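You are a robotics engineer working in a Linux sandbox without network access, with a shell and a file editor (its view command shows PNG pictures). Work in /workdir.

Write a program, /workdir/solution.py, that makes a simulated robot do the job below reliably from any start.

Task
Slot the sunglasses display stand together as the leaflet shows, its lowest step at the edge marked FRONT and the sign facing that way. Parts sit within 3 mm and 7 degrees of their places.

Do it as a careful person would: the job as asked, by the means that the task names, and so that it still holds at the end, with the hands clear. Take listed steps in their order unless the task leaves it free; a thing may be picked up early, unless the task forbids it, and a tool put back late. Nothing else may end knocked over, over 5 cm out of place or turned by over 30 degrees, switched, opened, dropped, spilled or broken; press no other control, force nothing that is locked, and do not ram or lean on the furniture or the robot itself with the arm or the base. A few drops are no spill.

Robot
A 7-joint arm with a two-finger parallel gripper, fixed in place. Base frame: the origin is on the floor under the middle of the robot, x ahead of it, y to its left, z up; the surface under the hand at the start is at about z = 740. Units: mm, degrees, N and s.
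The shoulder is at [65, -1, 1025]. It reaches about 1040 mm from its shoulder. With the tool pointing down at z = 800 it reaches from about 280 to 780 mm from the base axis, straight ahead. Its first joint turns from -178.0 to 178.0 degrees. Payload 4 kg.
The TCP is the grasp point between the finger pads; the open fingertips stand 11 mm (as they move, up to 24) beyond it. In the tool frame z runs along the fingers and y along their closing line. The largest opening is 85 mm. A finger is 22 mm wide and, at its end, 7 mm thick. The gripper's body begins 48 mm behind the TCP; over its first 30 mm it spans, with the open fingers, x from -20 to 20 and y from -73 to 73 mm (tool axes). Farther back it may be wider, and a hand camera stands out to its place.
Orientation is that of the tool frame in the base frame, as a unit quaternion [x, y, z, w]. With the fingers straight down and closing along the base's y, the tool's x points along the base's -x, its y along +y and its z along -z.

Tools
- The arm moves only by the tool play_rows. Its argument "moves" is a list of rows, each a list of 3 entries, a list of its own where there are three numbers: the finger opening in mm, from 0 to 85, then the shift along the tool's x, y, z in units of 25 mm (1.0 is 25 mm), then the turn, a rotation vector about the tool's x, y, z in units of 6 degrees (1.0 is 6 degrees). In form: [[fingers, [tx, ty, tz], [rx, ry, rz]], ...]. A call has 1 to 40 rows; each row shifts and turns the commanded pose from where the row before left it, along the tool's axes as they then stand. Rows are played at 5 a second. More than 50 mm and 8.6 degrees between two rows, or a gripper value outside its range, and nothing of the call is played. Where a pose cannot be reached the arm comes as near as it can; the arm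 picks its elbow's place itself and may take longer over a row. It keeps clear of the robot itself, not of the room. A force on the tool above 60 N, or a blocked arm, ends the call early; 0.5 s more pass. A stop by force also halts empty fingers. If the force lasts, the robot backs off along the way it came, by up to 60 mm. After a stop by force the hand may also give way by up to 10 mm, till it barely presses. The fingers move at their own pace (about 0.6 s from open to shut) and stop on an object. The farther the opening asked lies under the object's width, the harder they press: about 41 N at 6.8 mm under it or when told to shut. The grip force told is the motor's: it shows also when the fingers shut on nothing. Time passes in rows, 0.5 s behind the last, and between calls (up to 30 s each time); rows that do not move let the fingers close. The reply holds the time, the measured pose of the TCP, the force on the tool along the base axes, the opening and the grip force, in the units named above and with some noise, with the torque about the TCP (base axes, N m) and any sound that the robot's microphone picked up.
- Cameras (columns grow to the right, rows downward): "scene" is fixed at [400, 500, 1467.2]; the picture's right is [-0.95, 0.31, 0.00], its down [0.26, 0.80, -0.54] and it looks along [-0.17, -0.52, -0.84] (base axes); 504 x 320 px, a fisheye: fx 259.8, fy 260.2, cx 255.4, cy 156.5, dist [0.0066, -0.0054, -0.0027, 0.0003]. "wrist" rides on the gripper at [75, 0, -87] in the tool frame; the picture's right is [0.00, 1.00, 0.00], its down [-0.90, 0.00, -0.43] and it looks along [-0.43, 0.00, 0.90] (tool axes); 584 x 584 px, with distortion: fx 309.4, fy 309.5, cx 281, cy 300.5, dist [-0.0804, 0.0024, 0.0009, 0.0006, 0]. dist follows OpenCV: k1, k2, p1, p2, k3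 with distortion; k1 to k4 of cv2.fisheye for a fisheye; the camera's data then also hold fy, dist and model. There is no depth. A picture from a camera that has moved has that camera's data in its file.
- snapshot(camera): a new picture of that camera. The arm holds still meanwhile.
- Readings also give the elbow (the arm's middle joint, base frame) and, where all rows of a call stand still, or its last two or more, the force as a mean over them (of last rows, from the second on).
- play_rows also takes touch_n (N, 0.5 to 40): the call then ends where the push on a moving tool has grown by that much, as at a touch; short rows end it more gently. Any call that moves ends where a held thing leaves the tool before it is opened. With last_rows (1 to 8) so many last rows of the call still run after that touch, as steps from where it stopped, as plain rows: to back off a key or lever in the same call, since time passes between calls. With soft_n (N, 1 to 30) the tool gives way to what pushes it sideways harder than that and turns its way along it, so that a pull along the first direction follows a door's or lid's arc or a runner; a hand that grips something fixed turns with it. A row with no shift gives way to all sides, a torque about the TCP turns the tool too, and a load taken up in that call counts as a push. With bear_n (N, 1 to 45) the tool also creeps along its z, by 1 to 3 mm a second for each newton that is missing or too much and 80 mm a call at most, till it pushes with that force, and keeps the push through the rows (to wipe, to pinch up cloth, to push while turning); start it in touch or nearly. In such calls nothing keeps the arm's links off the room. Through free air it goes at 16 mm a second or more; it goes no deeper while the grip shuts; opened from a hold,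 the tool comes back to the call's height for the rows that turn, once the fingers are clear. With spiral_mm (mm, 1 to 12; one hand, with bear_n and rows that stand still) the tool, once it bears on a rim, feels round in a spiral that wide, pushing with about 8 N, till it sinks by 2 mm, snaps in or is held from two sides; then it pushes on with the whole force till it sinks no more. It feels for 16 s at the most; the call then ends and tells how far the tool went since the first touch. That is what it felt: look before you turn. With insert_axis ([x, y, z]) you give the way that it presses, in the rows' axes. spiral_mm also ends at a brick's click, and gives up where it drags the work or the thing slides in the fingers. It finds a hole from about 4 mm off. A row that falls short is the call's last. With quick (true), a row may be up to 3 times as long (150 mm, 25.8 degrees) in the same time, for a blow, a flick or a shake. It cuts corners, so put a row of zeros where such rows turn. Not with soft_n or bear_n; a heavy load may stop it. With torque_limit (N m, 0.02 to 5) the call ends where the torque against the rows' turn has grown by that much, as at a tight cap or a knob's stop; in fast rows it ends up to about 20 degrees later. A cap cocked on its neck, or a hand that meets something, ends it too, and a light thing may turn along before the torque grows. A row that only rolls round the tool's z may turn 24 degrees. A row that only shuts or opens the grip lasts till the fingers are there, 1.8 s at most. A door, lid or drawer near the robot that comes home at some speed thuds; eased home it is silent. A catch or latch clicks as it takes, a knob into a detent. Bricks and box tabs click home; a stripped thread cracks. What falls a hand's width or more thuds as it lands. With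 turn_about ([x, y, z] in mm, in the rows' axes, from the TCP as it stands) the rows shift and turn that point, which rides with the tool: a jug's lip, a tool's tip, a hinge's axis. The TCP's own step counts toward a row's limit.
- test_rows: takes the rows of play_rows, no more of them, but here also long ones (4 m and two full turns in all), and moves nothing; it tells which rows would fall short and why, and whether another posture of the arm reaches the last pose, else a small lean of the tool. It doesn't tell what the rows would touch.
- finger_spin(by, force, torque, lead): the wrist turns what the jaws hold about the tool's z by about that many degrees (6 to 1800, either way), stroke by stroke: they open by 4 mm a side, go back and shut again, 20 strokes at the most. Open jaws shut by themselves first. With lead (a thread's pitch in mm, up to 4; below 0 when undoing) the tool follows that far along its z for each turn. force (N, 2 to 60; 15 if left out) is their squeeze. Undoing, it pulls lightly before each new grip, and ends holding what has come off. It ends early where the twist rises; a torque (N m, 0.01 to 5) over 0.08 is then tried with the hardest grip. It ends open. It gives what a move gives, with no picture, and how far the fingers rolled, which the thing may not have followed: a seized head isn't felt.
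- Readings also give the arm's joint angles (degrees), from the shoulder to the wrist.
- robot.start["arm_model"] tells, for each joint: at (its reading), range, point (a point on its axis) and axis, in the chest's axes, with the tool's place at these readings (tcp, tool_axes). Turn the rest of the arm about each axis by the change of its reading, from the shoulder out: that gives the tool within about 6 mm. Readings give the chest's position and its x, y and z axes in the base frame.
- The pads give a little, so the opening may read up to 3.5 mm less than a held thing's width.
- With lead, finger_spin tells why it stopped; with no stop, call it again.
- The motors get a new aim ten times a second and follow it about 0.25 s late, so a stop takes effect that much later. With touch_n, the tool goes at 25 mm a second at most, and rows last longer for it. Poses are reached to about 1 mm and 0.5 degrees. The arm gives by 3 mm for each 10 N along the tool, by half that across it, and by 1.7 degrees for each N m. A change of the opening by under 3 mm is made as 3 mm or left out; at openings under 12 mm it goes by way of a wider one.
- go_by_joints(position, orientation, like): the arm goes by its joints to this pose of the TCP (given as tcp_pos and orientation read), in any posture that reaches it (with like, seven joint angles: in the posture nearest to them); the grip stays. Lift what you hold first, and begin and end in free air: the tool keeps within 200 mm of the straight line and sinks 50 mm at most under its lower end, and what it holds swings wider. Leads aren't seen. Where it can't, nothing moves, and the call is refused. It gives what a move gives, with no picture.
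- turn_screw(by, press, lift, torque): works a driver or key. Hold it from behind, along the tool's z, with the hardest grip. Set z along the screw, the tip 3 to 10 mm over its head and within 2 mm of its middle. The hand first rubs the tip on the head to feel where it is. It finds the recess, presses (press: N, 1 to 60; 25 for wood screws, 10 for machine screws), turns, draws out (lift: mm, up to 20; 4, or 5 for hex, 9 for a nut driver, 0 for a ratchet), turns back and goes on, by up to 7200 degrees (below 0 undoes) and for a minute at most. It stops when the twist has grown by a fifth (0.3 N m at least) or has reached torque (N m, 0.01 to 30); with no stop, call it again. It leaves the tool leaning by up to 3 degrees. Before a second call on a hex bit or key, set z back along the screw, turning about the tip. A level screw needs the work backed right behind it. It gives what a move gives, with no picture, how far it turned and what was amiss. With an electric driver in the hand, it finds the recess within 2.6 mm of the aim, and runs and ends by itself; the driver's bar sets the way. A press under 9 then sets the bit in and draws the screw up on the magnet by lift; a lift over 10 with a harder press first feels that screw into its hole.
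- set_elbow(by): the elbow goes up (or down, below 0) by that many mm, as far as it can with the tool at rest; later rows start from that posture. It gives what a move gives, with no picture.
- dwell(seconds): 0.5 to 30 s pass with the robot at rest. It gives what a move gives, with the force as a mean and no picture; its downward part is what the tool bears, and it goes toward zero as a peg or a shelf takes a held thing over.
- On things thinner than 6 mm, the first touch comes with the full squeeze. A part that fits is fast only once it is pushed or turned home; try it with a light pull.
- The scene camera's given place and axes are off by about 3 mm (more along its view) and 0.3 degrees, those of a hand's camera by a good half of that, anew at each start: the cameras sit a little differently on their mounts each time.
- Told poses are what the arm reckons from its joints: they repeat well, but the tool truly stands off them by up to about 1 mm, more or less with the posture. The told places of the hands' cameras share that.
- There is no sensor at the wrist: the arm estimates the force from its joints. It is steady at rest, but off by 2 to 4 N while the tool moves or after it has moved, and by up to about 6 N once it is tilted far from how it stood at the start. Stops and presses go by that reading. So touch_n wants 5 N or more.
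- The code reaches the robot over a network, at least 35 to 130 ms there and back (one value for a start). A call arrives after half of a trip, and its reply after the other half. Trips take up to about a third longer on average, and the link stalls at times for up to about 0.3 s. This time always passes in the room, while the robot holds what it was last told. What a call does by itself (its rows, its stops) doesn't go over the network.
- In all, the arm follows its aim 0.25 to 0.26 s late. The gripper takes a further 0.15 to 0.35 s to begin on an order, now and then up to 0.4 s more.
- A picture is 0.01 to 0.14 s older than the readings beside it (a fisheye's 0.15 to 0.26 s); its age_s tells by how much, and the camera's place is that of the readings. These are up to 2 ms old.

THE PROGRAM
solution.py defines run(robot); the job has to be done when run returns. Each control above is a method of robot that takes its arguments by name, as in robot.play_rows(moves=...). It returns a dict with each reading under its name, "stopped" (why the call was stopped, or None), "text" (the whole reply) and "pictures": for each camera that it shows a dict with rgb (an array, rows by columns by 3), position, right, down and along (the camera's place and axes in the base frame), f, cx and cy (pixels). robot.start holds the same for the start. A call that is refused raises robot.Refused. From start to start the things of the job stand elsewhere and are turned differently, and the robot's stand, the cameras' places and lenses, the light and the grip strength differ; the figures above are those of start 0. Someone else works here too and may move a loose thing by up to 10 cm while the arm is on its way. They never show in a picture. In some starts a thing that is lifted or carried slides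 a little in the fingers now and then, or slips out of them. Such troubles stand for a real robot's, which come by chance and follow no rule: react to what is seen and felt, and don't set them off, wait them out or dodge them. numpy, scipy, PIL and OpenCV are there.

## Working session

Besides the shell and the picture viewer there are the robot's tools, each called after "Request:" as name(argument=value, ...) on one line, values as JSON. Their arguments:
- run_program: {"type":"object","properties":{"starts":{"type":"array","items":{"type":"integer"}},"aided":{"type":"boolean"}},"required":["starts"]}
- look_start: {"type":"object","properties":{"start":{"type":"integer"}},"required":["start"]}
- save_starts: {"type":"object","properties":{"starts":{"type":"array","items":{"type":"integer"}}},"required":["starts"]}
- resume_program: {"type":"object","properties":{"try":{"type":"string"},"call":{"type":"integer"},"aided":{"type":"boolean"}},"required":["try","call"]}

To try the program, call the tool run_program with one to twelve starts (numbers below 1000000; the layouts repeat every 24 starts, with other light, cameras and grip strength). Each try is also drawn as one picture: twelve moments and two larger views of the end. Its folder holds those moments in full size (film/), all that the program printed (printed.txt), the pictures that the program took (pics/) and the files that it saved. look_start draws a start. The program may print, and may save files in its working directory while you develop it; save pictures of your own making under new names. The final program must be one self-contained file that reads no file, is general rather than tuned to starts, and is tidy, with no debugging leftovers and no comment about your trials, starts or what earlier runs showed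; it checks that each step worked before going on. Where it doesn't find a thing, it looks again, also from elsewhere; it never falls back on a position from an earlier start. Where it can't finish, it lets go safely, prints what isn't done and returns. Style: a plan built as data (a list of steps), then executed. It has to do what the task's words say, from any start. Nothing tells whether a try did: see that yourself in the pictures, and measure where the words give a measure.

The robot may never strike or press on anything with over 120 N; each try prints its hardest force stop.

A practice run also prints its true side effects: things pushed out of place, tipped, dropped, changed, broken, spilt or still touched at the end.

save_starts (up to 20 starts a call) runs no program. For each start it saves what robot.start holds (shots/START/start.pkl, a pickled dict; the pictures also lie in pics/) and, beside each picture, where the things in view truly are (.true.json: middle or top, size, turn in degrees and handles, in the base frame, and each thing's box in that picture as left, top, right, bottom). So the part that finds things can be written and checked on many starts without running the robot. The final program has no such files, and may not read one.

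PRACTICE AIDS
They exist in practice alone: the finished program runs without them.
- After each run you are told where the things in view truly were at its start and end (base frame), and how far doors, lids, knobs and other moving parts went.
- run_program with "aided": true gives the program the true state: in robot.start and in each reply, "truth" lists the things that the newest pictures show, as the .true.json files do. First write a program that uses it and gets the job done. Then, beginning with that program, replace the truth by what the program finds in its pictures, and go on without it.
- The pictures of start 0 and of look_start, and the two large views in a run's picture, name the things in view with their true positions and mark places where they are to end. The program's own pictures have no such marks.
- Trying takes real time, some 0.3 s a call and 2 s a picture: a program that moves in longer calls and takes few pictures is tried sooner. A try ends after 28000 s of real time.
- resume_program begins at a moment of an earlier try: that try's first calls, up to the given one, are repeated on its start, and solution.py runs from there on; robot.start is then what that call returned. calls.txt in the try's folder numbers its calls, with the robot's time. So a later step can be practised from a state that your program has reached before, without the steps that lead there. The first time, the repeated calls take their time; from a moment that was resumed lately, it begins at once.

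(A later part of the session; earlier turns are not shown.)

Request:
run_program(starts=[291,292,293,294,295,296,297,298,299,300,301,309])

```text
start 291: the program ran to its end; ended at 859 s after 636 calls; force stops 0; side effects: none; picture: runs/055_start291/film.png
truly, at the start (base frame, mm): stepped side middle [113.0, 756.0, 838.0], turned -138.0 degrees; stepped side middle [173.0, 809.0, 838.0], turned -138.0 degrees; cross rail middle [546.0, 315.0, 767.0], turned -49.0 degrees; red nose rest middle [584.0, 224.0, 772.0], turned -141.0 degrees; cross rail middle [589.0, 353.0, 767.0], turned -49.0 degrees; yellow nose rest middle [597.0, 108.0, 750.0], turned -32.0 degrees; cross rail middle [633.0, 391.0, 767.0], turned -49.0 degrees; blue nose rest middle [528.0, 230.0, 772.0], turned -65.0 degrees; header sign middle [50.0, 699.0, 785.0], turned -48.0 degrees; display base middle [371.0, 519.0, 749.0], turned -45.0 degrees; right display stand parts board middle [561.0, 328.0, 751.0], turned -49.0 degrees; display stand leaflet middle [625.0, 669.0, 873.0], turned -43.0 degrees
truly, at the end (base frame, mm): stepped side middle [321.0, 568.0, 832.0], turned -45.0 degrees; stepped side middle [420.0, 470.0, 832.0], turned -45.0 degrees; cross rail middle [330.0, 480.0, 786.0], turned 135.0 degrees; red nose rest middle [330.0, 480.0, 801.0], turned 136.0 degrees; cross rail middle [361.0, 510.0, 824.0], turned 135.0 degrees; yellow nose rest middle [361.0, 511.0, 839.0], turned 135.0 degrees; cross rail middle [392.0, 541.0, 862.0], turned -45.0 degrees; blue nose rest middle [393.0, 541.0, 877.0], turned 135.0 degrees; header sign middle [417.0, 565.0, 922.0], turned -45.0 degrees; display base middle [371.0, 519.0, 749.0],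 turned -45.0 degrees; display stand leaflet middle [625.0, 669.0, 873.0], turned -43.0 degrees; right display stand parts board middle [561.0, 328.0, 751.0], turned -49.0 degrees; left display stand parts board middle [110.0, 752.0, 757.0], turned -48.0 degrees
right side: the side does not sit in its place
The stand is built.

start 292: the program ran to its end; ended at 1052 s after 751 calls; force stops 0; side effects: none; picture: runs/055_start292/film.png
truly, at the start (base frame, mm): stepped side middle [85.0, 676.0, 838.0], turned -142.0 degrees; stepped side middle [148.0, 725.0, 838.0], turned -142.0 degrees; cross rail middle [512.0, 181.0, 767.0], turned -62.0 degrees; red nose rest middle [340.0, 190.0, 750.0], turned -108.0 degrees; cross rail middle [563.0, 208.0, 767.0], turned -62.0 degrees; yellow nose rest middle [492.0, 30.0, 772.0], turned 160.0 degrees; cross rail middle [614.0, 236.0, 767.0], turned -62.0 degrees; blue nose rest middle [436.0, 167.0, 772.0], turned -116.0 degrees; header sign middle [17.0, 624.0, 785.0], turned -52.0 degrees; right display stand parts board middle [529.0, 190.0, 751.0], turned -62.0 degrees; display base middle [335.0, 413.0, 749.0], turned -45.0 degrees
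truly, at the end (base frame, mm): stepped side middle [285.0, 462.0, 832.0], turned -45.0 degrees; stepped side middle [385.0, 363.0, 832.0], turned -45.0 degrees; cross rail middle [296.0, 373.0, 786.0], turned 135.0 degrees; red nose rest middle [295.0, 373.0, 801.0], turned -45.0 degrees; cross rail middle [326.0, 404.0, 824.0], turned 135.0 degrees; yellow nose rest middle [326.0, 404.0, 839.0], turned -45.0 degrees; cross rail middle [357.0, 435.0, 862.0], turned 135.0 degrees; blue nose rest middle [357.0, 435.0, 877.0], turned -45.0 degrees; header sign middle [381.0, 459.0, 922.0], turned -45.0 degrees; display base middle [335.0, 413.0, 749.0], turned -45.0 degrees; right display stand parts board middle [529.0, 190.0, 751.0], turned -62.0 degrees; display stand leaflet middle [546.0, 642.0, 873.0], turned -39.0 degrees
red nose rest: a move was the held thing left the tool; the commanded pose is now the measured one
The stand is built.

start 293: the program ran to its end; ended at 907 s after 634 calls; force stops 0; side effects: none; picture: runs/055_start293/film.png
truly, at the start (base frame, mm): stepped side middle [245.0, 598.0, 838.0], turned -116.0 degrees; stepped side middle [280.0, 670.0, 838.0], turned -116.0 degrees; cross rail middle [639.0, 180.0, 767.0], turned -45.0 degrees; red nose rest middle [611.0, -40.0, 750.0], turned 143.0 degrees; cross rail middle [680.0, 221.0, 767.0], turned -45.0 degrees; yellow nose rest middle [678.0, 387.0, 750.0], turned 153.0 degrees; cross rail middle [721.0, 262.0, 767.0], turned -45.0 degrees; blue nose rest middle [573.0, 281.0, 772.0], turned 68.0 degrees; header sign middle [207.0, 521.0, 785.0], turned -26.0 degrees; right display stand parts board middle [653.0, 194.0, 751.0], turned -45.0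 degrees
truly, at the end (base frame, mm): stepped side middle [427.0, 463.0, 832.0], turned -45.0 degrees; stepped side middle [526.0, 364.0, 832.0], turned -45.0 degrees; cross rail middle [468.0, 404.0, 824.0], turned 135.0 degrees; red nose rest middle [437.0, 374.0, 801.0], turned 135.0 degrees; cross rail middle [437.0, 374.0, 786.0], turned 135.0 degrees; yellow nose rest middle [468.0, 405.0, 839.0], turned -45.0 degrees; cross rail middle [499.0, 435.0, 862.0], turned 135.0 degrees; blue nose rest middle [499.0, 435.0, 877.0], turned 135.0 degrees; header sign middle [523.0, 460.0, 922.0], turned -45.0 degrees; display base middle [477.0, 413.0, 749.0], turned -45.0 degrees; left display stand parts board middle [242.0, 593.0, 757.0], turned -26.0 degrees; right display stand parts board middle [654.0, 194.0, 751.0], turned -45.0 degrees; display stand leaflet middle [727.0, 583.0, 873.0], turned -33.0 degrees
yellow nose rest: the yellow nose rest is not in the fingers
The stand is built.

start 294: the program ran to its end; ended at 1056 s after 760 calls; force stops 0; side effects: none; picture: runs/055_start294/film.png
truly, at the start (base frame, mm): stepped side middle [110.0, 669.0, 838.0], turned -141.0 degrees; stepped side middle [172.0, 720.0, 838.0], turned -141.0 degrees; cross rail middle [570.0, 180.0, 767.0], turned -42.0 degrees; red nose rest middle [575.0, -36.0, 750.0], turned 74.0 degrees; cross rail middle [609.0, 223.0, 767.0], turned -42.0 degrees; yellow nose rest middle [451.0, 232.0, 772.0], turned 174.0 degrees; cross rail middle [648.0, 266.0, 767.0], turned -42.0 degrees; blue nose rest middle [516.0, 337.0, 750.0], turned -132.0 degrees; header sign middle [44.0, 616.0, 785.0], turned -51.0 degrees; display base middle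 [406.0, 413.0, 749.0], turned -45.0 degrees; left display stand parts board middle [106.0, 666.0, 757.0], turned -51.0 degrees
truly, at the end (base frame, mm): stepped side middle [456.0, 364.0, 832.0], turned -45.0 degrees; stepped side middle [356.0, 462.0, 832.0], turned -45.0 degrees; cross rail middle [428.0, 435.0, 862.0], turned -45.0 degrees; red nose rest middle [366.0, 374.0, 801.0], turned 135.0 degrees; cross rail middle [366.0, 374.0, 786.0], turned 135.0 degrees; yellow nose rest middle [396.0, 404.0, 839.0], turned -45.0 degrees; cross rail middle [397.0, 404.0, 824.0], turned -45.0 degrees; blue nose rest middle [428.0, 434.0, 877.0], turned 135.0 degrees; header sign middle [452.0, 459.0, 922.0], turned -45.0 degrees; display base middle [406.0, 413.0, 749.0], turned -45.0 degrees; right display stand parts board middle [583.0, 194.0, 751.0], turned -42.0 degrees; display stand leaflet middle [677.0, 555.0, 873.0], turned -56.0 degrees
blue nose rest: a move was stopped in row 5: the held thing left the tool; the commanded pose is now the measured one
The stand is built.

start 295: the program ran to its end; ended at 1468 s after 1091 calls; force stops 0; side effects: none; picture: runs/055_start295/film.png
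truly, at the start (base frame, mm): stepped side middle [204.0, 564.0, 838.0], turned -145.0 degrees; stepped side middle [270.0, 609.0, 838.0], turned -145.0 degrees; cross rail middle [583.0, 109.0, 767.0], turned -50.0 degrees; red nose rest middle [454.0, 195.0, 750.0], turned -119.0 degrees; cross rail middle [627.0, 147.0, 767.0], turned -50.0 degrees; yellow nose rest middle [529.0, -32.0, 750.0], turned -88.0 degrees; cross rail middle [671.0, 184.0, 767.0], turned -50.0 degrees; blue nose rest middle [432.0, 42.0, 750.0], turned 174.0 degrees; header sign middle [134.0, 516.0, 785.0], turned -55.0 degrees; display base middle [406.0, 342.0, 749.0], turned -45.0 degrees; right display stand parts board middle [598.0, 122.0, 751.0], turned -50.0 degrees; display stand leaflet middle [539.0, 624.0, 873.0], turned -42.0 degrees
truly, at the end (base frame, mm): stepped side middle [357.0, 392.0, 832.0], turned -45.0 degrees; stepped side middle [456.0, 293.0, 832.0], turned -45.0 degrees; cross rail middle [366.0, 303.0, 786.0], turned 135.0 degrees; red nose rest middle [366.0, 303.0, 801.0], turned -45.0 degrees; cross rail middle [397.0, 333.0, 824.0], turned 135.0 degrees; yellow nose rest middle [398.0, 333.0, 839.0], turned -45.0 degrees; cross rail middle [428.0, 364.0, 862.0], turned 135.0 degrees; blue nose rest middle [428.0, 364.0, 877.0], turned 135.0 degrees; header sign middle [452.0, 389.0, 922.0], turned -45.0 degrees; display base middle [406.0, 342.0, 749.0], turned -45.0 degrees; right display stand parts board middle [596.0, 121.0, 751.0], turned -49.0 degrees; display stand leaflet middle [539.0, 624.0, 873.0], turned -42.0 degrees
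top rail: a move was stopped in row 6: the held thing left the tool; the commanded pose is now the measured one
yellow nose rest: a move was the held thing left the tool; the commanded pose is now the measured one
yellow nose rest: the yellow nose rest is not in the fingers
yellow nose rest: the yellow nose rest does not show in the fingers
yellow nose rest: the yellow nose rest does not show in the fingers
The stand is built.

start 296: the program ran to its end; ended at 678 s after 489 calls; force stops 0; side effects: none; picture: runs/055_start296/film.png
truly, at the start (base frame, mm): stepped side middle [242.0, 609.0, 838.0], turned -151.0 degrees; stepped side middle [312.0, 648.0, 838.0], turned -151.0 degrees; cross rail middle [686.0, 160.0, 767.0], turned -51.0 degrees; red nose rest middle [594.0, 5.0, 750.0], turned 33.0 degrees; cross rail middle [732.0, 197.0, 767.0], turned -51.0 degrees; yellow nose rest middle [579.0, 215.0, 772.0], turned 170.0 degrees; cross rail middle [777.0, 233.0, 767.0], turned -51.0 degrees; blue nose rest middle [649.0, 97.0, 772.0], turned 52.0 degrees; header sign middle [168.0, 568.0, 785.0], turned -61.0 degrees; display base middle [477.0, 413.0, 749.0], turned -45.0 degrees; right display stand parts board middle [702.0, 173.0, 751.0], turned -51.0 degrees
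truly, at the end (base frame, mm): stepped side middle [526.0, 364.0, 832.0], turned -45.0 degrees; stepped side middle [427.0, 462.0, 832.0], turned -45.0 degrees; cross rail middle [437.0, 373.0, 786.0], turned -45.0 degrees; red nose rest middle [437.0, 373.0, 801.0], turned -45.0 degrees; cross rail middle [468.0, 404.0, 824.0], turned 135.0 degrees; yellow nose rest middle [468.0, 405.0, 839.0], turned 135.0 degrees; cross rail middle [499.0, 435.0, 862.0], turned 135.0 degrees; blue nose rest middle [499.0, 435.0, 877.0], turned -45.0 degrees; header sign middle [523.0, 459.0, 922.0], turned -45.0 degrees; display base middle [477.0, 413.0, 749.0], turned -45.0 degrees; left display stand parts board middle [238.0, 607.0, 757.0], turned -61.0 degrees; display stand leaflet middle [697.0, 632.0, 873.0], turned -58.0 degrees; right display stand parts board middle [702.0, 173.0, 751.0], turned -51.0 degrees
The stand is built.

start 297: the program ran to its end; ended at 836 s after 596 calls; force stops 0; side effects: none; picture: runs/055_start297/film.png
truly, at the start (base frame, mm): stepped side middle [249.0, 634.0, 838.0], turned -133.0 degrees; stepped side middle [303.0, 693.0, 838.0], turned -133.0 degrees; cross rail middle [595.0, 212.0, 767.0], turned -41.0 degrees; red nose rest middle [548.0, 116.0, 772.0], turned -169.0 degrees; cross rail middle [634.0, 256.0, 767.0], turned -41.0 degrees; yellow nose rest middle [630.0, 82.0, 772.0], turned -15.0 degrees; cross rail middle [672.0, 299.0, 767.0], turned -41.0 degrees; blue nose rest middle [616.0, 310.0, 772.0], turned -60.0 degrees; header sign middle [191.0, 572.0, 785.0], turned -43.0 degrees; display base middle [441.0, 448.0, 749.0], turned -45.0 degrees; left display stand parts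 board middle [245.0, 631.0, 757.0], turned -43.0 degrees
truly, at the end (base frame, mm): stepped side middle [392.0, 498.0, 832.0], turned -45.0 degrees; stepped side middle [491.0, 399.0, 832.0], turned -45.0 degrees; cross rail middle [464.0, 471.0, 862.0], turned 135.0 degrees; red nose rest middle [402.0, 409.0, 801.0], turned -45.0 degrees; cross rail middle [402.0, 409.0, 786.0], turned -45.0 degrees; yellow nose rest middle [433.0, 439.0, 839.0], turned -45.0 degrees; cross rail middle [433.0, 439.0, 824.0], turned -45.0 degrees; blue nose rest middle [464.0, 470.0, 877.0], turned 135.0 degrees; header sign middle [488.0, 495.0, 922.0], turned -45.0 degrees; display base middle [441.0, 448.0, 749.0], turned -45.0 degrees; left display stand parts board middle [245.0, 631.0, 757.0], turned -43.0 degrees; display stand leaflet middle [652.0, 653.0, 873.0], turned -27.0 degrees; right display stand parts board middle [609.0, 227.0, 751.0], turned -41.0 degrees
sign: the sign does not go into its place
The stand is built.

start 298: the program ran to its end; ended at 634 s after 453 calls; force stops 0; side effects: none; picture: runs/055_start298/film.png
truly, at the start (base frame, mm): stepped side middle [133.0, 725.0, 838.0], turned -157.0 degrees; stepped side middle [206.0, 756.0, 838.0], turned -157.0 degrees; cross rail middle [606.0, 241.0, 767.0], turned -58.0 degrees; red nose rest middle [608.0, 181.0, 772.0], turned -44.0 degrees; cross rail middle [655.0, 272.0, 767.0], turned -58.0 degrees; yellow nose rest middle [615.0, 129.0, 772.0], turned 98.0 degrees; cross rail middle [704.0, 303.0, 767.0], turned -58.0 degrees; blue nose rest middle [562.0, 116.0, 772.0], turned 16.0 degrees; header sign middle [54.0, 692.0, 785.0], turned -67.0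 degrees; right display stand parts board middle [622.0, 252.0, 751.0], turned -58.0 degrees
truly, at the end (base frame, mm): stepped side middle [456.0, 434.0, 832.0], turned -45.0 degrees; stepped side middle [356.0, 533.0, 832.0], turned -45.0 degrees; cross rail middle [366.0, 444.0, 786.0], turned 135.0 degrees; red nose rest middle [366.0, 444.0, 801.0], turned 135.0 degrees; cross rail middle [397.0, 475.0, 824.0], turned -45.0 degrees; yellow nose rest middle [397.0, 475.0, 839.0], turned -45.0 degrees; cross rail middle [428.0, 506.0, 862.0], turned -45.0 degrees; blue nose rest middle [428.0, 506.0, 877.0], turned 135.0 degrees; header sign middle [452.0, 530.0, 922.0], turned -45.0 degrees; display base middle [406.0, 484.0, 749.0], turned -45.0 degrees; display stand leaflet middle [625.0, 677.0, 873.0], turned -40.0 degrees; right display stand parts board middle [623.0, 252.0, 751.0], turned -58.0 degrees
The stand is built.

start 299: the program ran to its end; ended at 773 s after 542 calls; force stops 0; side effects: none; picture: runs/055_start299/film.png
truly, at the start (base frame, mm): stepped side middle [143.0, 657.0, 838.0], turned -154.0 degrees; stepped side middle [215.0, 692.0, 838.0], turned -154.0 degrees; cross rail middle [567.0, 188.0, 767.0], turned -49.0 degrees; red nose rest middle [446.0, 193.0, 772.0], turned -176.0 degrees; cross rail middle [611.0, 227.0, 767.0], turned -49.0 degrees; yellow nose rest middle [496.0, 67.0, 750.0], turned 130.0 degrees; cross rail middle [654.0, 265.0, 767.0], turned -49.0 degrees; blue nose rest middle [498.0, 282.0, 772.0], turned 50.0 degrees; header sign middle [67.0, 619.0, 785.0], turned -64.0 degrees; right display stand parts board middle [582.0, 201.0, 751.0], turned -49.0 degrees
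truly, at the end (base frame, mm): stepped side middle [456.0, 364.0, 832.0], turned -45.0 degrees; stepped side middle [357.0, 463.0, 832.0], turned -45.0 degrees; cross rail middle [367.0, 374.0, 786.0], turned -45.0 degrees; red nose rest middle [366.0, 374.0, 801.0], turned 135.0 degrees; cross rail middle [397.0, 404.0, 824.0], turned 135.0 degrees; yellow nose rest middle [398.0, 404.0, 839.0], turned 135.0 degrees; cross rail middle [428.0, 436.0, 862.0], turned 135.0 degrees; blue nose rest middle [428.0, 436.0, 877.0], turned -45.0 degrees; header sign middle [453.0, 460.0, 922.0], turned -45.0 degrees; display base middle [406.0, 413.0, 749.0], turned -45.0 degrees; display stand leaflet middle [627.0, 555.0, 873.0], turned -46.0 degrees; right display stand parts board middle [583.0, 202.0, 751.0], turned -48.0 degrees; left display stand parts board middle [139.0, 655.0, 757.0], turned -64.0 degrees
left side: a move was stopped in row 1: the held thing left the tool; the commanded pose is now the measured one
The stand is built.

start 300: the program ran to its end; ended at 1011 s after 765 calls; force stops 0; side effects: none; picture: runs/055_start300/film.png
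truly, at the start (base frame, mm): stepped side middle [65.0, 721.0, 838.0], turned -113.0 degrees; stepped side middle [96.0, 794.0, 838.0], turned -113.0 degrees; cross rail middle [493.0, 229.0, 767.0], turned -53.0 degrees; red nose rest middle [659.0, 394.0, 750.0], turned -100.0 degrees; cross rail middle [539.0, 264.0, 767.0], turned -53.0 degrees; yellow nose rest middle [676.0, 329.0, 750.0], turned -151.0 degrees; cross rail middle [586.0, 298.0, 767.0], turned -53.0 degrees; blue nose rest middle [451.0, 416.0, 751.0], turned 141.0 degrees; header sign middle [31.0, 643.0, 785.0], turned -23.0 degrees; display base middle [335.0, 484.0, 749.0], turned -45.0 degrees; left display stand parts board middle [63.0, 716.0, 757.0], turned -23.0 degrees
truly, at the end (base frame, mm): stepped side middle [285.0, 533.0, 832.0], turned -45.0 degrees; stepped side middle [384.0, 434.0, 832.0], turned -45.0 degrees; cross rail middle [296.0, 444.0, 786.0], turned 135.0 degrees; red nose rest middle [295.0, 443.0, 801.0], turned 135.0 degrees; cross rail middle [326.0, 474.0, 824.0], turned -45.0 degrees; yellow nose rest middle [326.0, 474.0, 839.0], turned 135.0 degrees; cross rail middle [357.0, 505.0, 862.0], turned 135.0 degrees; blue nose rest middle [356.0, 505.0, 877.0], turned -45.0 degrees; header sign middle [381.0, 530.0, 922.0], turned -45.0 degrees; right display stand parts board middle [509.0, 241.0, 751.0], turned -53.0 degrees
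blue nose rest: the fingers met something on the way to the blue nose rest
The stand is built.

start 301: the program ran to its end; ended at 772 s after 567 calls; force stops 0; side effects: none; picture: runs/055_start301/film.png
truly, at the start (base frame, mm): stepped side middle [64.0, 750.0, 838.0], turned -130.0 degrees; stepped side middle [115.0, 811.0, 838.0], turned -130.0 degrees; cross rail middle [523.0, 271.0, 767.0], turned -51.0 degrees; red nose rest middle [415.0, 265.0, 772.0], turned 36.0 degrees; cross rail middle [568.0, 308.0, 767.0], turned -51.0 degrees; yellow nose rest middle [461.0, 198.0, 772.0], turned 132.0 degrees; cross rail middle [614.0, 344.0, 767.0], turned -51.0 degrees; blue nose rest middle [453.0, 416.0, 750.0], turned -26.0 degrees; header sign middle [9.0, 685.0, 785.0], turned -40.0 degrees; display base middle [335.0, 484.0, 749.0], turned -45.0 degrees
truly, at the end (base frame, mm): stepped side middle [286.0, 533.0, 832.0], turned -45.0 degrees; stepped side middle [385.0, 434.0, 832.0], turned -45.0 degrees; cross rail middle [296.0, 444.0, 786.0], turned -45.0 degrees; red nose rest middle [297.0, 444.0, 801.0], turned 135.0 degrees; cross rail middle [327.0, 475.0, 824.0], turned 135.0 degrees; yellow nose rest middle [326.0, 475.0, 839.0], turned -45.0 degrees; cross rail middle [358.0, 506.0, 862.0], turned -45.0 degrees; blue nose rest middle [358.0, 506.0, 877.0], turned -45.0 degrees; header sign middle [382.0, 530.0, 922.0], turned -45.0 degrees; display base middle [335.0, 484.0, 749.0], turned -45.0 degrees; display stand leaflet middle [574.0, 680.0, 873.0], turned -29.0 degrees; left display stand parts board middle [61.0, 747.0, 757.0], turned -40.0 degrees; right display stand parts board middle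 [539.0, 284.0, 751.0], turned -51.0 degrees
The stand is built.

start 309: the program ran to its end; ended at 833 s after 600 calls; force stops 0; side effects: none; picture: runs/055_start309/film.png
truly, at the start (base frame, mm): stepped side middle [578.0, 469.0, 838.0], turned 171.0 degrees; stepped side middle [657.0, 456.0, 838.0], turned 171.0 degrees; cross rail middle [553.0, -196.0, 767.0], turned -90.0 degrees; red nose rest middle [519.0, -294.0, 772.0], turned 76.0 degrees; cross rail middle [611.0, -196.0, 767.0], turned -90.0 degrees; yellow nose rest middle [378.0, -273.0, 750.0], turned 162.0 degrees; cross rail middle [669.0, -196.0, 767.0], turned -90.0 degrees; blue nose rest middle [503.0, -141.0, 772.0], turned -143.0 degrees; header sign middle [494.0, 483.0, 785.0], turned -99.0 degrees; right display stand parts board middle [573.0, -196.0, 751.0], turned -90.0 degrees; display base middle [579.0, 105.0, 749.0], turned -90.0 degrees
truly, at the end (base frame, mm): stepped side middle [579.0, 35.0, 832.0], turned -90.0 degrees; stepped side middle [579.0, 175.0, 832.0], turned -90.0 degrees; cross rail middle [524.0, 105.0, 786.0], turned 90.0 degrees; red nose rest middle [524.0, 106.0, 801.0], turned -90.0 degrees; cross rail middle [567.0, 105.0, 824.0], turned 90.0 degrees; yellow nose rest middle [567.0, 105.0, 839.0], turned 90.0 degrees; cross rail middle [610.0, 105.0, 862.0], turned -90.0 degrees; blue nose rest middle [610.0, 105.0, 877.0], turned -90.0 degrees; header sign middle [645.0, 105.0, 922.0], turned -90.0 degrees; display base middle [579.0, 105.0, 749.0], turned -90.0 degrees; left display stand parts board middle [573.0, 470.0, 757.0], turned -99.0 degrees; display stand leaflet middle [896.0, 74.0, 873.0],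 turned -108.0 degrees
red nose rest: the red nose rest is not in the fingers
The stand is built.
```

View /workdir/runs/055_start295/film.png

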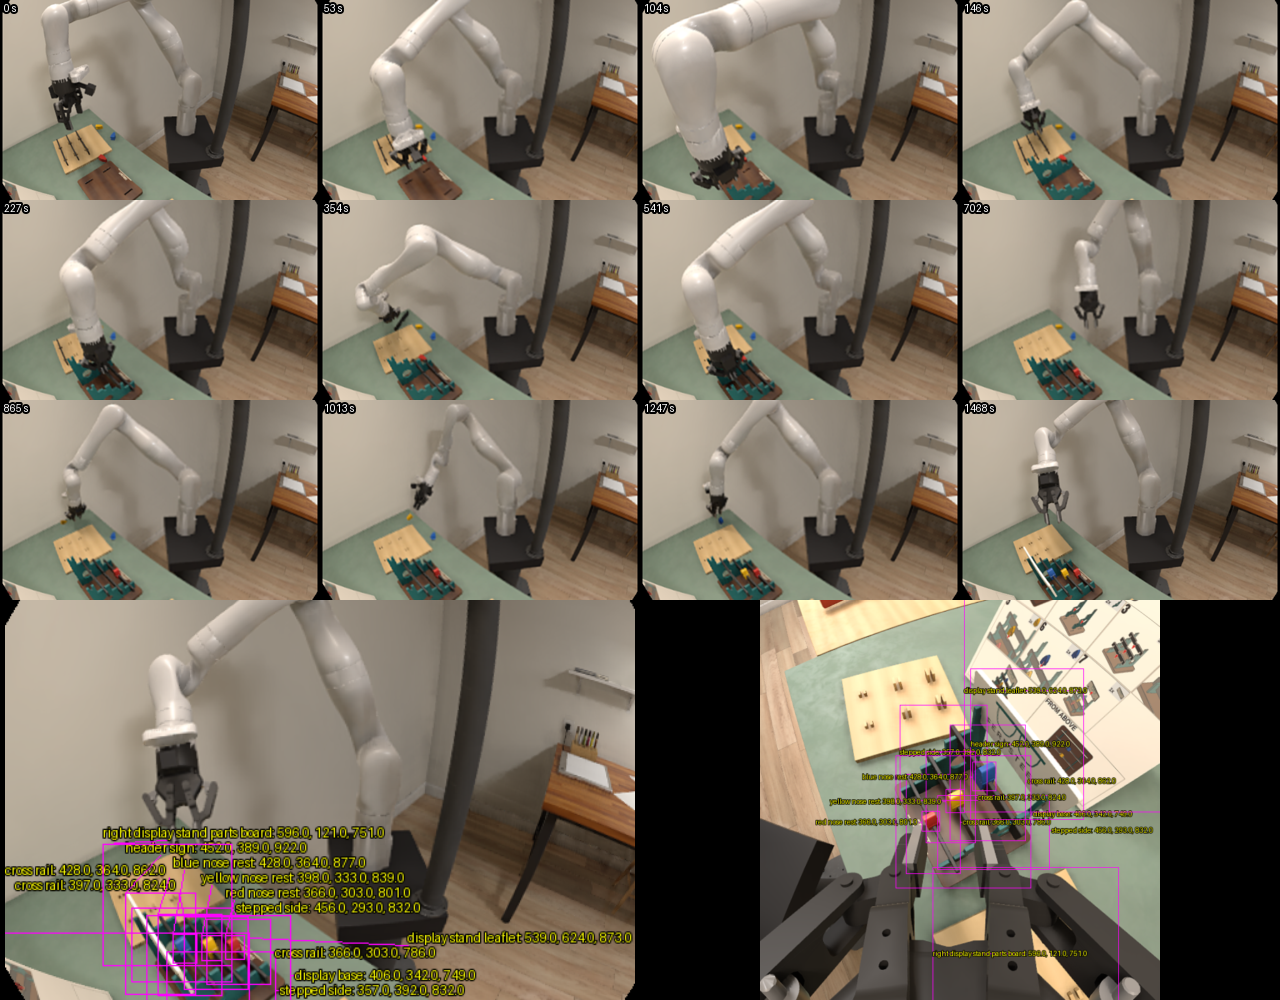

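```bash
cd /workdir; cmp solution.py runs/055_start295/solution.py && cmp solution.py final_v11.py && echo same; sed -n 1,20p solution.py; grep -n -i "trial\|start [0-9]\|debug\|earlier run\|TODO" solution.py; grep -n "print(" solution.py; grep -c "left the tool\|not in the fingers" runs/055_*/printed.txt
```

```text
same
"""Slots the sunglasses display stand together."""

import collections
import contextlib
import functools
import itertools

import cv2
import numpy as np
from scipy.ndimage import gaussian_filter1d, grey_dilation
from scipy.sparse.csgraph import dijkstra
from scipy.spatial import ConvexHull
from scipy.spatial.transform import Rotation


class Trouble(Exception):
    """A step did not work out; it may be tried again."""


# ---------------------------------------------------------------- poses
2225:                print(f"{step.name}: {trouble}")
2501:    print("Not done: " + ", ".join(undone) if undone else "The stand is built.")
runs/055_start291/printed.txt:0
runs/055_start292/printed.txt:1
runs/055_start293/printed.txt:1
runs/055_start294/printed.txt:1
runs/055_start295/printed.txt:3
runs/055_start296/printed.txt:0
runs/055_start297/printed.txt:0
runs/055_start298/printed.txt:0
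runs/055_start299/printed.txt:1
runs/055_start300/printed.txt:0
runs/055_start301/printed.txt:0
runs/055_start309/printed.txt:1
```

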